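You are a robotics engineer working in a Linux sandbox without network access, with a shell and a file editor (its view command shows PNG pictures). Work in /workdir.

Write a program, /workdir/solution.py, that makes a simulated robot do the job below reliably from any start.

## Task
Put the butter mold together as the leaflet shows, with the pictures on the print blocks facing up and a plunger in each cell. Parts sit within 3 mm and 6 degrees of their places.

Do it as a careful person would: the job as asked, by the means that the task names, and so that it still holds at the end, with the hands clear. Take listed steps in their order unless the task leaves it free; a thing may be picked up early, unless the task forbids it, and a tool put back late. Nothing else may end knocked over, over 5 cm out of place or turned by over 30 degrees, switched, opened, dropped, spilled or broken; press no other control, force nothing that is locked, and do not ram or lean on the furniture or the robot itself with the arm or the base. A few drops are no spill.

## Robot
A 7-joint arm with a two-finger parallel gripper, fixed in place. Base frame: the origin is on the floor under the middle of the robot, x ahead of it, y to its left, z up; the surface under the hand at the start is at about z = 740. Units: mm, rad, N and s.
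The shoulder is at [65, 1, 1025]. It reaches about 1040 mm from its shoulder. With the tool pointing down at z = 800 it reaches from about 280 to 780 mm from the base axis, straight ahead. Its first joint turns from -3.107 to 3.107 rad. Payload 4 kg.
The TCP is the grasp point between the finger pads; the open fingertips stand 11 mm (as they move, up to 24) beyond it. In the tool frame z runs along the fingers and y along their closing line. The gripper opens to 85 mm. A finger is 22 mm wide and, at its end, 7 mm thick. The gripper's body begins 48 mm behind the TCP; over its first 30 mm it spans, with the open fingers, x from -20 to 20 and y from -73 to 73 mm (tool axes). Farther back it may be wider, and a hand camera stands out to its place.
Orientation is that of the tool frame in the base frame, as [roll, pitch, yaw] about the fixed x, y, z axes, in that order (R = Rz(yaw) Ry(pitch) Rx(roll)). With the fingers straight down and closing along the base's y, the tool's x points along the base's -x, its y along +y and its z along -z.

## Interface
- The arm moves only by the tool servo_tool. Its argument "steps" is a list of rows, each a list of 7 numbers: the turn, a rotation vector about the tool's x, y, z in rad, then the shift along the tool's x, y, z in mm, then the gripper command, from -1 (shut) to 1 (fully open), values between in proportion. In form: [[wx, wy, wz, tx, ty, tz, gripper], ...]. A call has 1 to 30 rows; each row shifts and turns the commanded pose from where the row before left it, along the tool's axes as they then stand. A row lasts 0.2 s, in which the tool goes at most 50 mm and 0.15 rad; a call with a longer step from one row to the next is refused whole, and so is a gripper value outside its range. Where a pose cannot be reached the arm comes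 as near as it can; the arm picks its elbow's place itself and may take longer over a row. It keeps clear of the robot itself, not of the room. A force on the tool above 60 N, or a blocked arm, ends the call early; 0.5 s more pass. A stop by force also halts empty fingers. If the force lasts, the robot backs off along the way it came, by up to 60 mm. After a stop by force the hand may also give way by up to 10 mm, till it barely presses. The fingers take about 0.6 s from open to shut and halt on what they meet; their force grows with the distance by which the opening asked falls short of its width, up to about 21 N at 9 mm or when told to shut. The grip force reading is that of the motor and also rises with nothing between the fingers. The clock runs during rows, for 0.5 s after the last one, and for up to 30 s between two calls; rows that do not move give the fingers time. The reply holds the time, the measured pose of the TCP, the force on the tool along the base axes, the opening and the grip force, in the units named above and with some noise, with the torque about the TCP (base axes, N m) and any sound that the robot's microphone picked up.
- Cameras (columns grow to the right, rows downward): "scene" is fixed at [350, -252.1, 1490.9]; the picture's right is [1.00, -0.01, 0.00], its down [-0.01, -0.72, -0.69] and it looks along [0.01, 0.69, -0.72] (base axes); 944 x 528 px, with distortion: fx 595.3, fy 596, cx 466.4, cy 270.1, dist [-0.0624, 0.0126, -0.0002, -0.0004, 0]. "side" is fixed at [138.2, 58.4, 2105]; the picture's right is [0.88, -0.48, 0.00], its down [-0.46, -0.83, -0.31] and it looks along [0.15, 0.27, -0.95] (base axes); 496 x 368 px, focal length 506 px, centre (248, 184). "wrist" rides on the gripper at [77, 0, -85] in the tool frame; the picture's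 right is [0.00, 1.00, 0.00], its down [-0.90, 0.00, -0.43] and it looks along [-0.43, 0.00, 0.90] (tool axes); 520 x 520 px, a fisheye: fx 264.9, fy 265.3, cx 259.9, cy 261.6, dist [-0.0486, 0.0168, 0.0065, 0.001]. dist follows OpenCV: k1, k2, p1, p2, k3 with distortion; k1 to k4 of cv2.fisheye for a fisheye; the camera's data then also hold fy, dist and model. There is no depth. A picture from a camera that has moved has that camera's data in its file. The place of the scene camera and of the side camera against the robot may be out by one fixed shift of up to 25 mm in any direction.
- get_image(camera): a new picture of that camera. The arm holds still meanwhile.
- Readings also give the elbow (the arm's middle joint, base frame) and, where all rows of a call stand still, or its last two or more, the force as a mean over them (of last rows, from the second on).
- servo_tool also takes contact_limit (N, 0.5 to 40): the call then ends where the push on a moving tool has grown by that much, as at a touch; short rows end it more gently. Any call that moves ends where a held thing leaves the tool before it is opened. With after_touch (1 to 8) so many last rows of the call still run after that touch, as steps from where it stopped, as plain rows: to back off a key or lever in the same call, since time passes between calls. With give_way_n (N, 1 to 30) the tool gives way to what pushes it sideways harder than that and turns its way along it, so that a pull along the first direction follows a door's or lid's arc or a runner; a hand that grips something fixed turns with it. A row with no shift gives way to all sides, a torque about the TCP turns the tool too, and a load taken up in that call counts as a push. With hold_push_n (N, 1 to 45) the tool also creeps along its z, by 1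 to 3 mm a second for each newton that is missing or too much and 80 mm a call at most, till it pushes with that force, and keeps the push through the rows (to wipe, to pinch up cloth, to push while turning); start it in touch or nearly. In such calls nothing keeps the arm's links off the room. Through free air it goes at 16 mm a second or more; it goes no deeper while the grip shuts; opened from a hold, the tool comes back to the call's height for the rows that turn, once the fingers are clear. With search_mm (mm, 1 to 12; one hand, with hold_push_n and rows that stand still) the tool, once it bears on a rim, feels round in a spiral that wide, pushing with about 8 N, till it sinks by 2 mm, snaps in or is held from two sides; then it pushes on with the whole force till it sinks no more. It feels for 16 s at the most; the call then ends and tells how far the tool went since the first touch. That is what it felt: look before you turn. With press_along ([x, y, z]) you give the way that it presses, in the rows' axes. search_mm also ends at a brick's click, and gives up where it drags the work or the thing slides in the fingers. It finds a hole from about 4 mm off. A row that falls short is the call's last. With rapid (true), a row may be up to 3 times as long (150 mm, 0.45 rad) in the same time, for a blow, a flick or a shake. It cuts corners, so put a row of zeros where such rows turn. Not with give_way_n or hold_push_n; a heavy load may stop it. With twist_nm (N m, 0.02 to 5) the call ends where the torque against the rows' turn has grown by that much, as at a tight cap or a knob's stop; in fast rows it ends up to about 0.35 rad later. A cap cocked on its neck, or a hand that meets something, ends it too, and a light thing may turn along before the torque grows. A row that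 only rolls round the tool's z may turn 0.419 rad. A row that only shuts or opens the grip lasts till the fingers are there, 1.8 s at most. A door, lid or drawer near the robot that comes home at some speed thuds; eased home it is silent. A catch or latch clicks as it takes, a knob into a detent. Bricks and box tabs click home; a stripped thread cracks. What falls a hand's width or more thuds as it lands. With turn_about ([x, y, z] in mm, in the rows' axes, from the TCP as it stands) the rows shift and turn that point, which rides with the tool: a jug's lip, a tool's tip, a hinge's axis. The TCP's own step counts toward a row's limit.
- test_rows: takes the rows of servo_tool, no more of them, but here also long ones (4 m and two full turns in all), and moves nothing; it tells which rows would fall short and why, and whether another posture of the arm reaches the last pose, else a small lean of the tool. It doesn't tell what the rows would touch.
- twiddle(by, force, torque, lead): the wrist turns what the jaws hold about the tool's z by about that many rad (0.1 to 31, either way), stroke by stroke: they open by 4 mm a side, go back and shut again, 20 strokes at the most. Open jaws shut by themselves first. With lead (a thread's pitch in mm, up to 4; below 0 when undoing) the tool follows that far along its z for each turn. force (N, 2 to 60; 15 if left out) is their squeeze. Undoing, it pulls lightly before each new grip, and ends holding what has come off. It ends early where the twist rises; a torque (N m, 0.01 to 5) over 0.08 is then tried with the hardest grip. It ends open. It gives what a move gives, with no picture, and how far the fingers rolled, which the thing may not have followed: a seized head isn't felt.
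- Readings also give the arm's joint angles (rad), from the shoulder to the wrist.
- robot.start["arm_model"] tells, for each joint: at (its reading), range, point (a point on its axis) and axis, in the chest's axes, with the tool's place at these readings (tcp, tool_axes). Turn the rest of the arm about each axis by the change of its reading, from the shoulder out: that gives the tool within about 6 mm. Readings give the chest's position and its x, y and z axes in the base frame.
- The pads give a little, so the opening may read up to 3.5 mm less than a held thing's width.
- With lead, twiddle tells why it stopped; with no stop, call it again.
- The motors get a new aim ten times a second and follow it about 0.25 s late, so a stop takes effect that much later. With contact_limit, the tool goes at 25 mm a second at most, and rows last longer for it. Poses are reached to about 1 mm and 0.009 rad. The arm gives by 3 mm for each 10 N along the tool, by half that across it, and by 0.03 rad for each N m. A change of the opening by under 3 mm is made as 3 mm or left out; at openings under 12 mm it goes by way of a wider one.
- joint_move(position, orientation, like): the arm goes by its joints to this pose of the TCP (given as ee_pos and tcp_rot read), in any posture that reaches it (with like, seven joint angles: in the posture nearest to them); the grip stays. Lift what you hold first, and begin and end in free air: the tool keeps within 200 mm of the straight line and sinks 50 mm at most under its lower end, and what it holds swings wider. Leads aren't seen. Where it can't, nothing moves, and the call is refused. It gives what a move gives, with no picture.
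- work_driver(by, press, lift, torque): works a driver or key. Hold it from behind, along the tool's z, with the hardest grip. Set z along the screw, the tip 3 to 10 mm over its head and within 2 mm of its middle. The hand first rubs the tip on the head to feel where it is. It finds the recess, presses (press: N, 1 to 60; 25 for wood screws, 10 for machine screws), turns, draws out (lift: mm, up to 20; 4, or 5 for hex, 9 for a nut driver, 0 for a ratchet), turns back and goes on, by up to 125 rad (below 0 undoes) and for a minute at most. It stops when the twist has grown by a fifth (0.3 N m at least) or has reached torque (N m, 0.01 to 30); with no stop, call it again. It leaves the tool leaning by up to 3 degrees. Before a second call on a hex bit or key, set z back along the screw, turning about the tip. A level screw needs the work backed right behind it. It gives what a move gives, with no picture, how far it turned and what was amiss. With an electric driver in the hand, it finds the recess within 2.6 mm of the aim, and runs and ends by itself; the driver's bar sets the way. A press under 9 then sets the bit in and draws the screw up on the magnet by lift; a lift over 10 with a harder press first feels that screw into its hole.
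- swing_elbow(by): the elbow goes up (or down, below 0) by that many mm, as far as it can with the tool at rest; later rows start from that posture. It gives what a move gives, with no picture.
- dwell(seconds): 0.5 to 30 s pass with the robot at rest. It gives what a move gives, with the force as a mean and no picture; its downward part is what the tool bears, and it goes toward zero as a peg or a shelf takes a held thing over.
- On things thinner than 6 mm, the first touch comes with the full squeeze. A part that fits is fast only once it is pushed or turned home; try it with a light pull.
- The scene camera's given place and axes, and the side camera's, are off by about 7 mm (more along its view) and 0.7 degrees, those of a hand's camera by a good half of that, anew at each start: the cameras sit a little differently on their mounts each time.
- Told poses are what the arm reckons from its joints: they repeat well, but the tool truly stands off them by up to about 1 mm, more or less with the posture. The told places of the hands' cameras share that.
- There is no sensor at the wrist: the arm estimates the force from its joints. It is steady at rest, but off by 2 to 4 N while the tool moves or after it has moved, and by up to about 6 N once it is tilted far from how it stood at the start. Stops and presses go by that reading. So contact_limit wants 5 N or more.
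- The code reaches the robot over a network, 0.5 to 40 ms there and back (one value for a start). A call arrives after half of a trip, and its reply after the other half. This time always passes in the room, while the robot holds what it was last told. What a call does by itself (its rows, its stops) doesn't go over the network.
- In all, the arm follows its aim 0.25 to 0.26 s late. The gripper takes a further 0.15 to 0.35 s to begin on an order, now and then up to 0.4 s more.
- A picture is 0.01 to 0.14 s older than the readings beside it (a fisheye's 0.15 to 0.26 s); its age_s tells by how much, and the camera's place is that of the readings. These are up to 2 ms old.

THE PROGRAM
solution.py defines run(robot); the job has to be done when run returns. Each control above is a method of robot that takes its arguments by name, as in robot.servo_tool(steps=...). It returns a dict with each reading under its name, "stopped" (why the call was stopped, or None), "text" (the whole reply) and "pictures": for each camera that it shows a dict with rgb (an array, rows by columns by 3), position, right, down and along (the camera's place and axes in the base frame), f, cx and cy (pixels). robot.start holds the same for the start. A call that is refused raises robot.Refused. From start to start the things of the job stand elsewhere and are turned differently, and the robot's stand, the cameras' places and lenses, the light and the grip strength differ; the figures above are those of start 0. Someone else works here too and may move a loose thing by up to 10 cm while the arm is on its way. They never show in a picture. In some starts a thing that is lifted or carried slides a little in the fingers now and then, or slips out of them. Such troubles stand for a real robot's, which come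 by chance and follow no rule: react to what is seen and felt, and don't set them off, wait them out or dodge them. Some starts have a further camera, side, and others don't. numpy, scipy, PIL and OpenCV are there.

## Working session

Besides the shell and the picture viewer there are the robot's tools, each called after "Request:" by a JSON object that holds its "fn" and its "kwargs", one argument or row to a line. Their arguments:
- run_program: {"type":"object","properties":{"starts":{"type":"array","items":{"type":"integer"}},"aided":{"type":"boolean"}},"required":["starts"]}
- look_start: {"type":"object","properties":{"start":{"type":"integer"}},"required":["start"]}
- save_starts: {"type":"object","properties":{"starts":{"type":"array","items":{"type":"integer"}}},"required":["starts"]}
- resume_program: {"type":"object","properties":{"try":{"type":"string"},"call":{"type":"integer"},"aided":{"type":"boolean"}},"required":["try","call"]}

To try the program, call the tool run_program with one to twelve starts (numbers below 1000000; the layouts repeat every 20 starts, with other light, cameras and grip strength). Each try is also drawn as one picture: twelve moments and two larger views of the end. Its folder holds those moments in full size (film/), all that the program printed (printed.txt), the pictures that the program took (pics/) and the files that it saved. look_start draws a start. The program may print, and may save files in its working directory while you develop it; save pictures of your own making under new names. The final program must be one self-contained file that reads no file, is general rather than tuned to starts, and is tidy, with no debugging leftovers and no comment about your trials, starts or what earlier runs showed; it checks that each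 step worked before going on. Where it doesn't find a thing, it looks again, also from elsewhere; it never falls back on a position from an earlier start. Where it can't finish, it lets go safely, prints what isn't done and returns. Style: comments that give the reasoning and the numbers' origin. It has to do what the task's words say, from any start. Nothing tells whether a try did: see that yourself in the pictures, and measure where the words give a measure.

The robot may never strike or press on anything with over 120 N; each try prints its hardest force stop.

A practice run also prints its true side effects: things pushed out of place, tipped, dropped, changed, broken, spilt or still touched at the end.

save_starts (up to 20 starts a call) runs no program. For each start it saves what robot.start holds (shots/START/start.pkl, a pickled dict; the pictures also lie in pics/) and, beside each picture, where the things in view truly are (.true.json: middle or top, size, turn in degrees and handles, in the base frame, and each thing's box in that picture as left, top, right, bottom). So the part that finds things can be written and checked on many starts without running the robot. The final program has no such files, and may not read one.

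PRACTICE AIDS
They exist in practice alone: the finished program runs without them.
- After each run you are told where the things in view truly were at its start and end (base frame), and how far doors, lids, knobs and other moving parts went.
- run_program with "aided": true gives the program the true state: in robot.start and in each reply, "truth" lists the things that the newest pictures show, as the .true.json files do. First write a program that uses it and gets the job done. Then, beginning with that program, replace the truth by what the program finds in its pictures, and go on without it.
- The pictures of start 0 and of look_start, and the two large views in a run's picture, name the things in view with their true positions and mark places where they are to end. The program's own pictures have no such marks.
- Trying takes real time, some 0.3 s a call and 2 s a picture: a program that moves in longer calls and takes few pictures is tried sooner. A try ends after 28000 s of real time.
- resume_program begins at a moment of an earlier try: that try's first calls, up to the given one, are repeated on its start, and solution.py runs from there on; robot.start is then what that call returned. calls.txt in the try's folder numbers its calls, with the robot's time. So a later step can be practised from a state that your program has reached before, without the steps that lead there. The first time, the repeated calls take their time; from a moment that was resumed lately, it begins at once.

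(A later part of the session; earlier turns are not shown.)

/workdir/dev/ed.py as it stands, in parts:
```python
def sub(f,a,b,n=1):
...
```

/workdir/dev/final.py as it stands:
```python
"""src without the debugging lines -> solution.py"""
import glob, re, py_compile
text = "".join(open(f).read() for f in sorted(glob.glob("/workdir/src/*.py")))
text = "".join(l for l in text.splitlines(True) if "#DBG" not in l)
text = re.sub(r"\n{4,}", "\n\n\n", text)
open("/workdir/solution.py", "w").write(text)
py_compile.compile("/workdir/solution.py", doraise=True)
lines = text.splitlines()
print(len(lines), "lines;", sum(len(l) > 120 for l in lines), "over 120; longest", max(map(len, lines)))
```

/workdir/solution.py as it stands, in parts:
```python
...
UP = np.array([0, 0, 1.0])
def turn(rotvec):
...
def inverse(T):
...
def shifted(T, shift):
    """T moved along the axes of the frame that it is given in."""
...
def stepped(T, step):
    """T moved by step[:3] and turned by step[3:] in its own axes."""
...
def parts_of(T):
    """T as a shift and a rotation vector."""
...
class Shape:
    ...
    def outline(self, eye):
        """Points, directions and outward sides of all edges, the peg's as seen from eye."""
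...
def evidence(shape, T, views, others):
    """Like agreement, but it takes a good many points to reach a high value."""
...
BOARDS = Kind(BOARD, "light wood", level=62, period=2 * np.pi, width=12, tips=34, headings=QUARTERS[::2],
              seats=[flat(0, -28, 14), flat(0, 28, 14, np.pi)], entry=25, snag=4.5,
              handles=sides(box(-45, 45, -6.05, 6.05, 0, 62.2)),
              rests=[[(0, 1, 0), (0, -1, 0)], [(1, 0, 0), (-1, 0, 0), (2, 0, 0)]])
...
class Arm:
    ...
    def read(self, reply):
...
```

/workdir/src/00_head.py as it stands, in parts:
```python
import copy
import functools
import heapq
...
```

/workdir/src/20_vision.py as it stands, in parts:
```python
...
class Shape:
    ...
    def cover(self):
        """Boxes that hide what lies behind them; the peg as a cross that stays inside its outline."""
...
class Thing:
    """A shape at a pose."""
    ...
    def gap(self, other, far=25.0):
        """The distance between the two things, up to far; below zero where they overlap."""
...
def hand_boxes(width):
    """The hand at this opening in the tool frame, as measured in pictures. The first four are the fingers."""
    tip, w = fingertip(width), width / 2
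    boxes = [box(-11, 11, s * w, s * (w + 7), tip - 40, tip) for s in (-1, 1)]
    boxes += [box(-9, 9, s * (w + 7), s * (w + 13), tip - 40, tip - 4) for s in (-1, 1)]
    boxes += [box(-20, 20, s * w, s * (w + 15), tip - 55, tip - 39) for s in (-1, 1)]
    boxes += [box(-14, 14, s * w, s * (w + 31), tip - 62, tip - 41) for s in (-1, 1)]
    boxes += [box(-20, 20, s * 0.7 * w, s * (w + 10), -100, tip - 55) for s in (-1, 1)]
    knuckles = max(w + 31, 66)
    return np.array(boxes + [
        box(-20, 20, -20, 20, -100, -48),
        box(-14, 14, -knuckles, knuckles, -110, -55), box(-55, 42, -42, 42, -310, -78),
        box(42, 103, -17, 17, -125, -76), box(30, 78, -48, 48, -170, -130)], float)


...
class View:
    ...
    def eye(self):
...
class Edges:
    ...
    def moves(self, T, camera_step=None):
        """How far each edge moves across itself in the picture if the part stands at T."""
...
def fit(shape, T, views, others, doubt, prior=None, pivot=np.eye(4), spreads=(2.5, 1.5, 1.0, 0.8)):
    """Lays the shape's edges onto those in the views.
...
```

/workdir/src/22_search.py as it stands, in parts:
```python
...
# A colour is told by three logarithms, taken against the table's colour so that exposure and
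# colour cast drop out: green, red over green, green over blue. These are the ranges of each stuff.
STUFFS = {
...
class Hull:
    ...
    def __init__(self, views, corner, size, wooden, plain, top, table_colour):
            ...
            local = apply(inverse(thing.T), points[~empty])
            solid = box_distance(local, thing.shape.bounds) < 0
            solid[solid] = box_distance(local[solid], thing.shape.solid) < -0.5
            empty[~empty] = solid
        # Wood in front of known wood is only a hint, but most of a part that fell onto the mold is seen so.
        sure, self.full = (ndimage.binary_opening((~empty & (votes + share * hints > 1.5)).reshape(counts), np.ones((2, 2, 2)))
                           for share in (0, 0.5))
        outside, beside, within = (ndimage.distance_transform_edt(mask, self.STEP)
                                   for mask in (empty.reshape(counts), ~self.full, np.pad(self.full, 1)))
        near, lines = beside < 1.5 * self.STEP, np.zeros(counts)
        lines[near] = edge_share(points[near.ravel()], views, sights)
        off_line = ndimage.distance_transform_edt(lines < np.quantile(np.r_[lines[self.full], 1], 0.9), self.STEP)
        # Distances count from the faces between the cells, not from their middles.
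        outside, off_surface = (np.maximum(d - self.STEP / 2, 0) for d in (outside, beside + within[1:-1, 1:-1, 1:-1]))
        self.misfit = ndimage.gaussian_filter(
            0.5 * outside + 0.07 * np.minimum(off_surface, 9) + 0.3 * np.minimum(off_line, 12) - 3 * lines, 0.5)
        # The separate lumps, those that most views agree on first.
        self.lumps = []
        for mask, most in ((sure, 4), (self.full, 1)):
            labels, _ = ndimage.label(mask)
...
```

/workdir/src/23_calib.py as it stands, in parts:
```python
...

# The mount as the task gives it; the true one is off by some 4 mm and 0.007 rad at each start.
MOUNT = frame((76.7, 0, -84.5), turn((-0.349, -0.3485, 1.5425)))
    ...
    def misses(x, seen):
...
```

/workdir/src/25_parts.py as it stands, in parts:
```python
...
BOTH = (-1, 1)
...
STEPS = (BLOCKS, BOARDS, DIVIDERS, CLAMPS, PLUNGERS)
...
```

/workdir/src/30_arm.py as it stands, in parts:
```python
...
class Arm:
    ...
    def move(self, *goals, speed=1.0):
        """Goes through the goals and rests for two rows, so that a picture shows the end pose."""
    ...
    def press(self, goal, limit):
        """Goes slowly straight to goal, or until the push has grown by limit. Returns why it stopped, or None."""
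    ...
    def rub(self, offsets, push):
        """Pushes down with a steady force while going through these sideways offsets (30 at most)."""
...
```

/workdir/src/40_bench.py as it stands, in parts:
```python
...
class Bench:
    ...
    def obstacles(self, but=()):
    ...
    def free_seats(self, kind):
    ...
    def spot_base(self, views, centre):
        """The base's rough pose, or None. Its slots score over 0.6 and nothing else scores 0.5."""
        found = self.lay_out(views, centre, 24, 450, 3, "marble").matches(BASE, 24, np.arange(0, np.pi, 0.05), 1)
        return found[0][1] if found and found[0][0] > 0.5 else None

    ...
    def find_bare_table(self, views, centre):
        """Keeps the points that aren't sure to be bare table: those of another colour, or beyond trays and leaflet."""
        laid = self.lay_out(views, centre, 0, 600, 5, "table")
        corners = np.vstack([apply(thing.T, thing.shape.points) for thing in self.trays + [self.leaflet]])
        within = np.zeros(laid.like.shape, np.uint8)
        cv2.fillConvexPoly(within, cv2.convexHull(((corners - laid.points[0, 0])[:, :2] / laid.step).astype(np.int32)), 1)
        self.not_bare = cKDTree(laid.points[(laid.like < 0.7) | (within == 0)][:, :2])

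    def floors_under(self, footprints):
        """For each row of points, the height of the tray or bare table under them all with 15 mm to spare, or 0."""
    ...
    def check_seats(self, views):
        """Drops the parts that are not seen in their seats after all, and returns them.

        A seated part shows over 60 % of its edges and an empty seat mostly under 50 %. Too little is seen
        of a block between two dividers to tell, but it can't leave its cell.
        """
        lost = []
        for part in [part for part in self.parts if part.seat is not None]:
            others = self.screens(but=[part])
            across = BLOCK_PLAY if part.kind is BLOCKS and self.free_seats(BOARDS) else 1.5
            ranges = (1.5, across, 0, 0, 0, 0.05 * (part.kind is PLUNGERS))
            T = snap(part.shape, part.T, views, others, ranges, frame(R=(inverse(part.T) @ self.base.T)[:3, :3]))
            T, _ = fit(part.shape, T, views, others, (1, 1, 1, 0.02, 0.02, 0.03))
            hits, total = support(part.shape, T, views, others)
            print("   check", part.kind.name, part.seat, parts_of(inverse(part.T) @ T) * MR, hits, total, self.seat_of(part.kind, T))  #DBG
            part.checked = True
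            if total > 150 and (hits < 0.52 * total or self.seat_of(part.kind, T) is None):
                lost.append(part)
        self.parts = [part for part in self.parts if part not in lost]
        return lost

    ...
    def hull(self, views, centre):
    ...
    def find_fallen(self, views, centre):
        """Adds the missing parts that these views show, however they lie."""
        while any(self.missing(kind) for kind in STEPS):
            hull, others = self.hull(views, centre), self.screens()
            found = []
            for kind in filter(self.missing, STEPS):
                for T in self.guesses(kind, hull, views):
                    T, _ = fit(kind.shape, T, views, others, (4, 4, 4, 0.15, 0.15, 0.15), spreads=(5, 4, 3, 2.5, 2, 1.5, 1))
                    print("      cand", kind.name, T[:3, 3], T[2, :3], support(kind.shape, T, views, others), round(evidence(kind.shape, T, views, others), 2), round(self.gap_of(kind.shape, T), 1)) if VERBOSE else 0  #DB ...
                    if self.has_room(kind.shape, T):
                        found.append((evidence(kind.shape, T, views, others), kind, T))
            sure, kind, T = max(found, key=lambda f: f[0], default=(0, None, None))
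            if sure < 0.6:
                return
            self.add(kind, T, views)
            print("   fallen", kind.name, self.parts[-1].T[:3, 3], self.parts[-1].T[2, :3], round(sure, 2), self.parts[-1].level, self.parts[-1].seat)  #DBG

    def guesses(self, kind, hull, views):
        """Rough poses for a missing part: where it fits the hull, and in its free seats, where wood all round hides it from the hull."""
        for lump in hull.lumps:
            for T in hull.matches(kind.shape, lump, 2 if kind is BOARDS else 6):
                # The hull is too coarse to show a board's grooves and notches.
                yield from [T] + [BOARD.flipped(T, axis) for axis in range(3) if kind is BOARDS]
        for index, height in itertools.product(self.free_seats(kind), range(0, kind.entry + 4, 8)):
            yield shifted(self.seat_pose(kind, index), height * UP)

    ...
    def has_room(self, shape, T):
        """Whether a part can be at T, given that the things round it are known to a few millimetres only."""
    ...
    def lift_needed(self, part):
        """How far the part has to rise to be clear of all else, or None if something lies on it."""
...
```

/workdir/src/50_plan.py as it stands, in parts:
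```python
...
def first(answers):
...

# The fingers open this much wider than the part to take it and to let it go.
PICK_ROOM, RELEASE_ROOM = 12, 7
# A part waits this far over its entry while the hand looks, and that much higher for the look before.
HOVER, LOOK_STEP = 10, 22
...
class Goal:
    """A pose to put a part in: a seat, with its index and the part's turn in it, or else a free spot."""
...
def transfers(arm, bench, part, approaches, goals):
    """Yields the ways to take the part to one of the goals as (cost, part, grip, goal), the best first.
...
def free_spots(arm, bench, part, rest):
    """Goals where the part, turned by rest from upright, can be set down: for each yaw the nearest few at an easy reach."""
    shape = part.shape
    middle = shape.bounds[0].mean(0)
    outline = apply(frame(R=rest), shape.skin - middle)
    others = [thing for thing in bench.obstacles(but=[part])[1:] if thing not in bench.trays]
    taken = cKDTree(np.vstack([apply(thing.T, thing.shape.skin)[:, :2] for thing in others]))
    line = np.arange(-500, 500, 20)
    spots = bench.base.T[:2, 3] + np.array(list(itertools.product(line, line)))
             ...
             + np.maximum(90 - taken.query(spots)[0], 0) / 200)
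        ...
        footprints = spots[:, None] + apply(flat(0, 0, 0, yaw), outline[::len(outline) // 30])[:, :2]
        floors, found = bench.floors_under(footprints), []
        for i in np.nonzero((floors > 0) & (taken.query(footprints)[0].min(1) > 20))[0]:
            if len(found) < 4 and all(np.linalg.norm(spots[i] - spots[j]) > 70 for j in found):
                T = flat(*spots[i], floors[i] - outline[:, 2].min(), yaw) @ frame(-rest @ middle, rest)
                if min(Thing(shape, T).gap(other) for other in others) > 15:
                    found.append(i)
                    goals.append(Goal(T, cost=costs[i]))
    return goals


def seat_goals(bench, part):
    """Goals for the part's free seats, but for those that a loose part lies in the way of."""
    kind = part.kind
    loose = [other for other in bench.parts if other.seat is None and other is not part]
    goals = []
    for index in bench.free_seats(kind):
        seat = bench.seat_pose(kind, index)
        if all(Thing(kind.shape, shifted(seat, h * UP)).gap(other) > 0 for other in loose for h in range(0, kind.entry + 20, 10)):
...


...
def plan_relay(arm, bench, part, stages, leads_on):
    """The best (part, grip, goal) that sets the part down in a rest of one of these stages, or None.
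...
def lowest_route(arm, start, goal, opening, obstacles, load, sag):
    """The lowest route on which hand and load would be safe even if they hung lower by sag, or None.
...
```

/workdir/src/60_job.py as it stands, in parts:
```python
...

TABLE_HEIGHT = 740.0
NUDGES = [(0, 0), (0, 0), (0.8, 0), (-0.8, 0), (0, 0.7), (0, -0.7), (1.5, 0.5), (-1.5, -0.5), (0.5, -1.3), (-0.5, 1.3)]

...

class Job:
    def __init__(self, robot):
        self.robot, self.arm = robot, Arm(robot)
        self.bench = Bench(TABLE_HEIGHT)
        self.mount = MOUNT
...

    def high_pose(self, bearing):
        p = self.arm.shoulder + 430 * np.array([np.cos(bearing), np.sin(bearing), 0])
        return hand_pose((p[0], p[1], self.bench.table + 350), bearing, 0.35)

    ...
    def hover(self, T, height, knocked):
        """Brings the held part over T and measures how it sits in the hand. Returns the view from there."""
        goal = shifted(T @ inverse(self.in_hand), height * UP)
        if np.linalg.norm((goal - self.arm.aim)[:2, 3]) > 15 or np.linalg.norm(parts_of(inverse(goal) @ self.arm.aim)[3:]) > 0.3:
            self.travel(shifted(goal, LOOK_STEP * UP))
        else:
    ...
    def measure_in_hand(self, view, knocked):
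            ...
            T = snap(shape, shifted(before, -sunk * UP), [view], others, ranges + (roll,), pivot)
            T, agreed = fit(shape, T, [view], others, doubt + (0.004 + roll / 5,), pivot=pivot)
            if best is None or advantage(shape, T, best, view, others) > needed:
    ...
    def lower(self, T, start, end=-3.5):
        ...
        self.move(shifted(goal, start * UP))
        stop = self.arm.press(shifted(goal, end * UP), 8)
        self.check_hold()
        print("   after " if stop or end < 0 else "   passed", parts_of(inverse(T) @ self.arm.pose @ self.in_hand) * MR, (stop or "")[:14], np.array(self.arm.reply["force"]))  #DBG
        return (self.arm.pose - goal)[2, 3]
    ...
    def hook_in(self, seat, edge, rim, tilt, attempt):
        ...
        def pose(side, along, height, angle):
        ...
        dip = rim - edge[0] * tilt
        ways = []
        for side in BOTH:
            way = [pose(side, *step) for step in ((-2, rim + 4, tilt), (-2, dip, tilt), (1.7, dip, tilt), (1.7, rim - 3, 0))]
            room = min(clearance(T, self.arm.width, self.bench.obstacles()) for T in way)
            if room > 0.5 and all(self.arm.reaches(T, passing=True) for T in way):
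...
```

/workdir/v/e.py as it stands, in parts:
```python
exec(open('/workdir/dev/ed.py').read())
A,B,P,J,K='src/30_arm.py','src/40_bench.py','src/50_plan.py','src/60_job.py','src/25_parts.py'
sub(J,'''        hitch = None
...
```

```bash
cd /workdir/src; cat ../dev/ed.py; python3 - <<'E'
exec(open('../dev/ed.py').read())
sub('50_plan.py','''        floors, found = bench.floors_under(footprints), []
        for i in np.nonzero((floors > 0) & (taken.query(footprints)[0].min(1) > 20))[0]:
''','''        floors, found = bench.floors_under(footprints), []
        # A board on its end is 24 times as high as thick and may topple, so it should have room to fall either way.
        fall = np.ptp(outline[:, 2]) * (turn((0, 0, yaw)) @ rest)[:2, 1] * (part.kind is BOARDS)
        risks = costs + 0.4 * sum(bench.floors_under(spots[:, None] + u * fall) == 0 for u in (-0.9, -0.5, 0.5, 0.9))
        usable = np.nonzero((floors > 0) & (taken.query(footprints)[0].min(1) > 20))[0]
        for i in usable[np.argsort(risks[usable])]:
''')
sub('50_plan.py','goals.append(Goal(T, cost=costs[i]))','goals.append(Goal(T, cost=risks[i]))')
sub('40_bench.py','''                    if self.has_room(kind.shape, T):
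                        found.append((evidence(kind.shape, T, views, others), kind, T))
''','''                    if self.has_room(kind.shape, T):
                        # The mold's other long edges can pass for a board's, so a board needs more proof.
                        found.append((evidence(kind.shape, T, views, others) - 0.1 * (kind is BOARDS), kind, T))
''')
E
cd ..; python3 dev/final.py; awk 'length>120{print NR": "$0}' solution.py
```

```text
def sub(f,a,b,n=1):
    s=open(f).read(); assert s.count(a)>=1,(f,a); assert n==0 or s.count(a)==1,('many',f,a); open(f,'w').write(s.replace(a,b))
def between(f,a,b,new):
    s=open(f).read(); i=s.index(a); j=s.index(b,i+1) if b else len(s); open(f,'w').write(s[:i]+new+s[j:])
2152 lines; 25 over 120; longest 137
293:         for T, boxes in [(thing.T, thing.shape.cover()) for thing in others] + [(self.tool, hand_boxes(self.width)[:-2])]:
308:         if shape.border and eye[2] - shape.height > 0.5 * np.linalg.norm(eye) and np.linalg.norm(eye) < 0.8 * view.focal[0]:
473:             here, there = ((edges.contrast * (np.abs(edges.offsets - at[:, None]) < 0.6)).max(1) for at in (0 * moves, moves))
631:         sure, self.full = (ndimage.binary_opening((~empty & (votes + share * hints > 1.5)).reshape(counts), np.ones((2, 2, 2)))
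809:         """Whether this opening shows a hold. It reads up to 3.5 mm low, and a block held by its corners may turn square."""
1065:         """The elbow drifts aside as the hand turns. Returns whether the arm is back in the posture that plans count on."""
1157:         cv2.fillConvexPoly(within, cv2.convexHull(((corners - laid.points[0, 0])[:, :2] / laid.step).astype(np.int32)), 1)
1291:                     T, _ = fit(kind.shape, T, views, others, (4, 4, 4, 0.15, 0.15, 0.15), spreads=(5, 4, 3, 2.5, 2, 1.5, 1))
1301:         """Rough poses for a missing part: where it fits the hull, and in its free seats, where wood all round hides it from the hull."""
1489:     """Goals where the part, turned by rest from upright, can be set down: for each yaw the nearest few at an easy reach."""
1525:         if all(Thing(kind.shape, shifted(seat, h * UP)).gap(other) > 0 for other in loose for h in range(0, kind.entry + 20, 10)):
1533:     lifted, over = (shifted(T @ grip.tool, h * UP) for T, h in ((part.T, bench.lift_needed(part) or 30), (goal.T, rise)))
1535:             and plan_route(arm, lifted, over, grip.width, bench.obstacles(but=[part]), Thing(part.shape, inverse(grip.tool))))
1552:         ways = heapq.merge(*(transfers(arm, bench, part, kind.grips + kind.approaches, free_spots(arm, bench, part, rest))
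1618:     return first(lowest_route(arm, start, goal, opening, obstacles, load, sag) for sag in sorted({held, held / 2, 0})[::-1])
1900:         if np.linalg.norm((goal - self.arm.aim)[:2, 3]) > 15 or np.linalg.norm(parts_of(inverse(goal) @ self.arm.aim)[3:]) > 0.3:
1903:             self.move(shifted(self.arm.aim, max(goal[2, 3] - self.arm.aim[2, 3], 0) * UP), shifted(goal, LOOK_STEP * UP))
1924:         # Each guess: how far the part has sunk, the ranges round that, the doubt then, and the edge points it must gain.
1937:         """Lowers the held part from start to end over T, or till it bears on something. Returns how far over T it is then."""
1984:             self.arm.rub([size * self.bench.base.T[:3, :2] @ way for size in (1.2, 2.4) for way in ways] + [np.zeros(3)] * 6, 8)
1999:             return stepped(seat @ pivot, (along * side, 0, height, 0, angle * side, 0)) @ inverse(pivot) @ inverse(self.in_hand)
2005:             way = [pose(side, *step) for step in ((-2, rim + 4, tilt), (-2, dip, tilt), (1.7, dip, tilt), (1.7, rim - 3, 0))]
2074:         plan = first(plan_relay(arm, bench, part, range(len(part.kind.rests)), lambda stage: True) for part in in_the_way)
2150:         left = ["%d of the %ss" % (len(job.bench.free_seats(kind)), kind.name) for kind in STEPS if job.bench.free_seats(kind)]
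2151:         print("Not done: %s. Not in place: %s." % (reason, ", ".join(left) or "none that is known, but the last look failed"))
```

```bash
cd /workdir/src; python3 - <<'E'
exec(open('../dev/ed.py').read())
sub('00_head.py','import copy\n','''"""Puts the butter mold together in the leaflet's order: print blocks, boards, dividers, clamps, plungers.

Everything is found with the wrist camera, by laying the parts' edges onto its pictures. Each part
is measured before it is taken and again in the hand, is felt into its seat, and is looked at there.
Whatever slips, falls or is moved is searched for and taken up as it lies. Units: mm, rad, N.
"""
import copy
''')
f='20_vision.py'
sub(f,'''        for T, boxes in [(thing.T, thing.shape.cover()) for thing in others] + [(self.tool, hand_boxes(self.width)[:-2])]:
''','''        hand = (self.tool, hand_boxes(self.width)[:-2])
        for T, boxes in [(thing.T, thing.shape.cover()) for thing in others] + [hand]:
''')
sub(f,'''"""The hand at this opening in the tool frame, as measured in pictures. The first four are the fingers."""''','''"""The hand at this opening in the tool frame, as measured in pictures. The last two boxes are its camera."""''')
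sub(f,'''        if shape.border and eye[2] - shape.height > 0.5 * np.linalg.norm(eye) and np.linalg.norm(eye) < 0.8 * view.focal[0]:
''','''        far = np.linalg.norm(eye)
        if shape.border and eye[2] - shape.height > 0.5 * far and far < 0.8 * view.focal[0]:
''')
sub(f,'''            here, there = ((edges.contrast * (np.abs(edges.offsets - at[:, None]) < 0.6)).max(1) for at in (0 * moves, moves))
''','''            here, there = ((edges.contrast * (np.abs(edges.offsets - at[:, None]) < 0.6)).max(1)
                           for at in (0 * moves, moves))
''')
f='22_search.py'
sub(f,'''        sure, self.full = (ndimage.binary_opening((~empty & (votes + share * hints > 1.5)).reshape(counts), np.ones((2, 2, 2)))
                           for share in (0, 0.5))
        outside, beside, within = (ndimage.distance_transform_edt(mask, self.STEP)
                                   for mask in (empty.reshape(counts), ~self.full, np.pad(self.full, 1)))
''','''        woods = [(~empty & (votes + share * hints > 1.5)).reshape(counts) for share in (0, 0.5)]
        sure, full = (ndimage.binary_opening(wood, np.ones((2, 2, 2))) for wood in woods)
        outside, beside, within = (ndimage.distance_transform_edt(mask, self.STEP)
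                                   for mask in (empty.reshape(counts), ~full, np.pad(full, 1)))
''')
sub(f,'lines[self.full]','lines[full]'); sub(f,'(self.full, 1)','(full, 1)')
sub('23_calib.py','''# The mount as the task gives it; the true one is off by some 4 mm and 0.007 rad at each start.''','''# The mount as the task gives it, and how far the task says the true one may sit off it.''')
f='25_parts.py'
sub(f,'''        """Whether this opening shows a hold. It reads up to 3.5 mm low, and a block held by its corners may turn square."""
''','''        """Whether this opening shows a hold. It reads up to 3.5 mm low, and a block held askew may turn square."""
''')
f='30_arm.py'
sub(f,'''"""The elbow drifts aside as the hand turns. Returns whether the arm is back in the posture that plans count on."""''','''"""The elbow drifts aside as the hand turns. Returns whether the arm is back in its planned posture."""''')
f='40_bench.py'
sub(f,'''        within = np.zeros(laid.like.shape, np.uint8)
        cv2.fillConvexPoly(within, cv2.convexHull(((corners - laid.points[0, 0])[:, :2] / laid.step).astype(np.int32)), 1)
''','''        cells = ((corners - laid.points[0, 0])[:, :2] / laid.step).astype(np.int32)
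        within = cv2.fillConvexPoly(np.zeros(laid.like.shape, np.uint8), cv2.convexHull(cells), 1)
''')
sub(f,'''                    T, _ = fit(kind.shape, T, views, others, (4, 4, 4, 0.15, 0.15, 0.15), spreads=(5, 4, 3, 2.5, 2, 1.5, 1))
''','''                    T, _ = fit(kind.shape, T, views, others, (4, 4, 4, 0.15, 0.15, 0.15),
                               spreads=(5, 4, 3, 2.5, 2, 1.5, 1))
''')
sub(f,'''"""Rough poses for a missing part: where it fits the hull, and in its free seats, where wood all round hides it from the hull."""''','''"""Rough poses for a missing part: where it fits the hull, and over its free seats, which the hull misses."""''')
f='50_plan.py'
sub(f,'''"""Goals where the part, turned by rest from upright, can be set down: for each yaw the nearest few at an easy reach."""''','''"""Goals where the part, turned by rest from upright, can be set down: for each yaw a few near, easy ones."""''')
sub(f,'''        if all(Thing(kind.shape, shifted(seat, h * UP)).gap(other) > 0 for other in loose for h in range(0, kind.entry + 20, 10)):
''','''        way_in = [Thing(kind.shape, shifted(seat, h * UP)) for h in range(0, kind.entry + 20, 10)]
        if all(step.gap(other) > 0 for other in loose for step in way_in):
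''')
sub(f,'''    lifted, over = (shifted(T @ grip.tool, h * UP) for T, h in ((part.T, bench.lift_needed(part) or 30), (goal.T, rise)))
''','''    lifted = shifted(part.T @ grip.tool, (bench.lift_needed(part) or 30) * UP)
    over, load = shifted(goal.T @ grip.tool, rise * UP), Thing(part.shape, inverse(grip.tool))
''')
sub(f,'''bench.obstacles(but=[part]), Thing(part.shape, inverse(grip.tool))))''','''bench.obstacles(but=[part]), load))''')
sub(f,'''    kind = part.kind
    for stage in stages:
        ways = heapq.merge(*(transfers(arm, bench, part, kind.grips + kind.approaches, free_spots(arm, bench, part, rest))
                             for rest in kind.rests[stage]), key=lambda way: way[0])
''','''    holds = part.kind.grips + part.kind.approaches
    for stage in stages:
        ways = heapq.merge(*(transfers(arm, bench, part, holds, free_spots(arm, bench, part, rest))
                             for rest in part.kind.rests[stage]), key=lambda way: way[0])
''')
sub(f,'''    return first(lowest_route(arm, start, goal, opening, obstacles, load, sag) for sag in sorted({held, held / 2, 0})[::-1])
''','''    sags = sorted({held, held / 2, 0}, reverse=True)
    return first(lowest_route(arm, start, goal, opening, obstacles, load, sag) for sag in sags)
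''')
f='60_job.py'
sub(f,'''        goal = shifted(T @ inverse(self.in_hand), height * UP)
        if np.linalg.norm((goal - self.arm.aim)[:2, 3]) > 15 or np.linalg.norm(parts_of(inverse(goal) @ self.arm.aim)[3:]) > 0.3:
''','''        aim, goal = self.arm.aim, shifted(T @ inverse(self.in_hand), height * UP)
        if np.linalg.norm((goal - aim)[:2, 3]) > 15 or np.linalg.norm(parts_of(inverse(goal) @ aim)[3:]) > 0.3:
''')
sub(f,'''self.move(shifted(self.arm.aim, max(goal[2, 3] - self.arm.aim[2, 3], 0) * UP), shifted(goal, LOOK_STEP * UP))''','''self.move(shifted(aim, max(goal[2, 3] - aim[2, 3], 0) * UP), shifted(goal, LOOK_STEP * UP))''')
sub(f,'''# Each guess: how far the part has sunk, the ranges round that, the doubt then, and the edge points it must gain.''','''# Each guess: how far the part has sunk, the ranges round that, the doubt, and the edge points it must gain.''')
sub(f,'''            T, agreed = fit(shape, T, [view], others, doubt + (0.004''','''            T, _ = fit(shape, T, [view], others, doubt + (0.004''')
sub(f,'''"""Lowers the held part from start to end over T, or till it bears on something. Returns how far over T it is then."""''','''"""Lowers the held part from start to end over T, or till it bears on something. Returns its height over T."""''')
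sub(f,'''        stop = self.arm.press(shifted(goal, end * UP), 8)
''','''        self.arm.press(shifted(goal, end * UP), 8)
        stop = self.arm.reply["stopped"]  #DBG
''')
sub(f,'''            self.arm.rub([size * self.bench.base.T[:3, :2] @ way for size in (1.2, 2.4) for way in ways] + [np.zeros(3)] * 6, 8)
''','''            offsets = [size * self.bench.base.T[:3, :2] @ way for size in (1.2, 2.4) for way in ways]
            self.arm.rub(offsets + [np.zeros(3)] * 6, 8)
''')
sub(f,'''            return stepped(seat @ pivot, (along * side, 0, height, 0, angle * side, 0)) @ inverse(pivot) @ inverse(self.in_hand)
''','''            return stepped(seat @ pivot, (along * side, 0, height, 0, angle * side, 0)) @ inverse(self.in_hand @ pivot)
''')
sub(f,'''        ways = []
        for side in BOTH:
            way = [pose(side, *step) for step in ((-2, rim + 4, tilt), (-2, dip, tilt), (1.7, dip, tilt), (1.7, rim - 3, 0))]
''','''        steps = ((-2, rim + 4, tilt), (-2, dip, tilt), (1.7, dip, tilt), (1.7, rim - 3, 0))
        ways = []
        for side in BOTH:
            way = [pose(side, *step) for step in steps]
''')
sub(f,'''        plan = first(plan_relay(arm, bench, part, range(len(part.kind.rests)), lambda stage: True) for part in in_the_way)
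''','''        plan = first(plan_relay(arm, bench, part, range(len(part.kind.rests)), lambda _: True) for part in in_the_way)
''')
sub(f,'''        left = ["%d of the %ss" % (len(job.bench.free_seats(kind)), kind.name) for kind in STEPS if job.bench.free_seats(kind)]
        print("Not done: %s. Not in place: %s." % (reason, ", ".join(left) or "none that is known, but the last look failed"))
''','''        counts = [(len(job.bench.free_seats(kind)), kind.name) for kind in STEPS]
        left = ", ".join("%d of the %ss" % count for count in counts if count[0])
        print("Not done: %s. Not in place: %s." % (reason, left or "none that is known, but the last look failed"))
''')
sub(f,'''TABLE_HEIGHT = 740.0
NUDGES =''','''# The task's figure; it is measured again along with the base.
TABLE_HEIGHT = 740.0
# Shifts along and across the mold for the attempts at one seat, about as large as the arm's error.
NUDGES =''')
sub(f,'''class Job:
''','''class Job:
    """The robot at work: it looks, takes a part, puts it in, checks, and mends what went wrong."""

''')
E
cd ..; python3 dev/final.py; grep -n "full\b" src/22_search.py | head; python3 - <<'E'
# unused names, found without pyflakes
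import ast,collections,re
src=open('/workdir/solution.py').read(); t=ast.parse(src)
words=collections.Counter(re.findall(r'[A-Za-z_]\w*',re.sub(r'""".*?"""|#.*','',src,flags=re.S) if False else src))
loads={n.id for n in ast.walk(t) if isinstance(n,ast.Name) and isinstance(n.ctx,ast.Load)}|{n.attr for n in ast.walk(t) if isinstance(n,ast.Attribute) and isinstance(n.ctx,ast.Load)}
for n in ast.walk(t):
    if isinstance(n,(ast.FunctionDef,ast.ClassDef)) and n.name not in loads and not n.name.startswith('__'): print('unused def',n.name)
    if isinstance(n,ast.Attribute) and isinstance(n.ctx,ast.Store) and n.attr not in loads: print('unused attr',n.attr,n.lineno)
    if isinstance(n,ast.FunctionDef):
        st={x.id for x in ast.walk(n) if isinstance(x,ast.Name) and isinstance(x.ctx,ast.Store)}|{a.arg for a in n.args.args}
        ld={x.id for x in ast.walk(n) if isinstance(x,ast.Name) and isinstance(x.ctx,ast.Load)}
        if st-ld-{'_','self'}: print('unused local',n.name,st-ld-{'_','self'})
for n in t.body:
    if isinstance(n,ast.Assign):
        for x in ast.walk(n.targets[0]):
            if isinstance(x,ast.Name) and x.id not in loads: print('unused global',x.id)
    if isinstance(n,(ast.Import,ast.ImportFrom)):
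        for a in n.names:
            if (a.asname or a.name) not in loads: print('unused import',a.name)
E
grep -n -i -E "trial|start|earlier|debug|test" solution.py | grep -E '#|"""' | cut -c1-160
```

```text
2172 lines; 0 over 120; longest 120
66:        grid = np.dstack([*np.meshgrid(line, line), np.full((len(line), len(line)), level - 0.5)]).reshape(-1, 3)
69:        best, best_yaw = np.full(self.like.shape, -1.0), np.zeros(self.like.shape)
89:    depth, grow = np.full(rays.shape[:2], np.inf), [[-slack], [slack]]
157:        sure, full = (ndimage.binary_opening(wood, np.ones((2, 2, 2))) for wood in woods)
159:                                   for mask in (empty.reshape(counts), ~full, np.pad(full, 1)))
162:        off_line = ndimage.distance_transform_edt(lines < np.quantile(np.r_[lines[full], 1], 0.9), self.STEP)
169:        for mask, most in ((sure, 4), (full, 1)):
unused def run
unused local guesses {'views'}
386:    # Trials lie 0.7 mm apart, or as much wider as keeps their number under 30000.
1471:    # The cheap tests come first, and each further one can only raise a choice's cost.
1624:    """Waypoints from start to goal, or None.
1954:        """Lowers the held part from start to end over T, or till it bears on something. Returns its height over T."""
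```

```bash
cd /workdir/src; python3 - <<'E'
exec(open('../dev/ed.py').read())
sub('40_bench.py','self.guesses(kind, hull, views)','self.guesses(kind, hull)')
sub('40_bench.py','def guesses(self, kind, hull, views):','def guesses(self, kind, hull):')
sub('40_bench.py','''"""The base's rough pose, or None. Its slots score over 0.6 and nothing else scores 0.5."""''','''"""The base's rough pose, or None. It takes both its colour and its slots' edges to score 0.5 out of 1."""''')
sub('40_bench.py','''        A seated part shows over 60 % of its edges and an empty seat mostly under 50 %. Too little is seen
        of a block between two dividers to tell, but it can't leave its cell.
''','''        An empty seat shares up to half of its edges with the part, so more than that have to show. Too
        little is seen of a block between two dividers to tell, but it can't leave its cell.
''')
s=open('20_vision.py').read()
s=s.replace('# Trials lie 0.7 mm apart','# The candidates lie 0.7 mm apart').replace('trials','steps')
open('20_vision.py','w').write(s)
sub('22_search.py','''# colour cast drop out: green, red over green, green over blue. These are the ranges of each stuff.''','''# colour cast drop out: green, red over green, green over blue. The ranges span each stuff's lit and shaded faces.''')
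sub('50_plan.py','''# The fingers open this much wider than the part to take it and to let it go.
''','''# The fingers open this much wider than the part to take it and to let it go: a few times the error of
# the measuring, and narrow enough to pass between neighbouring parts.
''')
sub('60_job.py','''# Shifts along and across''','''# The push in N that counts as a touch: twice the error of the force reading while the arm moves.
TOUCH = 8
# Shifts along and across''')
s=open('60_job.py').read()
import re
s,n=re.subn(r'(\.press\((?:[^()]|\((?:[^()]|\([^()]*\))*\))*), 8\)',r'\1, TOUCH)',s); print(n)
open('60_job.py','w').write(s)
sub('60_job.py','''    def high_pose(self, bearing):
''','''    def high_pose(self, bearing):
        """A pose at an easy reach and above all that stands on the table, with the camera on the work."""
''')
E
grep -n "steps" 20_vision.py; grep -n "press(" 60_job.py | cut -c1-130; cd ..; python3 dev/final.py; cp -r src bak/src11; cp solution.py bak/final_053.py
```

```text
6
237:            steps = np.linalg.norm(colours[:, 2:] - colours[:, :-2], axis=2) / np.sqrt(3)
240:            self.contrast *= np.where(printed[keep, None], dips, steps) ** (1 / len(view.layers))
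285:    steps = np.array(list(itertools.product(*(np.linspace(-r, r, n) for r, n in zip(ranges, counts)))))
287:    scores = -2 * ((steps / (ranges + 1e-9)) ** 2).sum(1)
293:            index = (steps @ edges.slopes(T, pivot)[some].T + reach) / Edges.STEP
296:    return stepped(T @ pivot, steps[scores.argmax()]) @ inverse(pivot)
223:        arm.press(part.T @ grip.tool, TOUCH)
226:                arm.press(part.T @ grip.tool, TOUCH)
260:        self.arm.press(goal, TOUCH)
295:        self.arm.press(shifted(goal, end * UP), TOUCH)
317:                    arm.press(shifted(arm.aim, -6 * UP), 6)
331:            self.arm.press(shifted(seat @ inverse(self.in_hand), 14 * UP), TOUCH)
373:        if self.arm.press(way[1], TOUCH):
386:            self.arm.press(shifted(self.arm.aim, -5 * UP), 6)
412:        if arm.press(shifted(tool, -10 * UP), 6):
501:            arm.press(shifted(arm.aim, (self.bench.table - arm.aim[2, 3]) * UP), 6)
2176 lines; 0 over 120; longest 120
```

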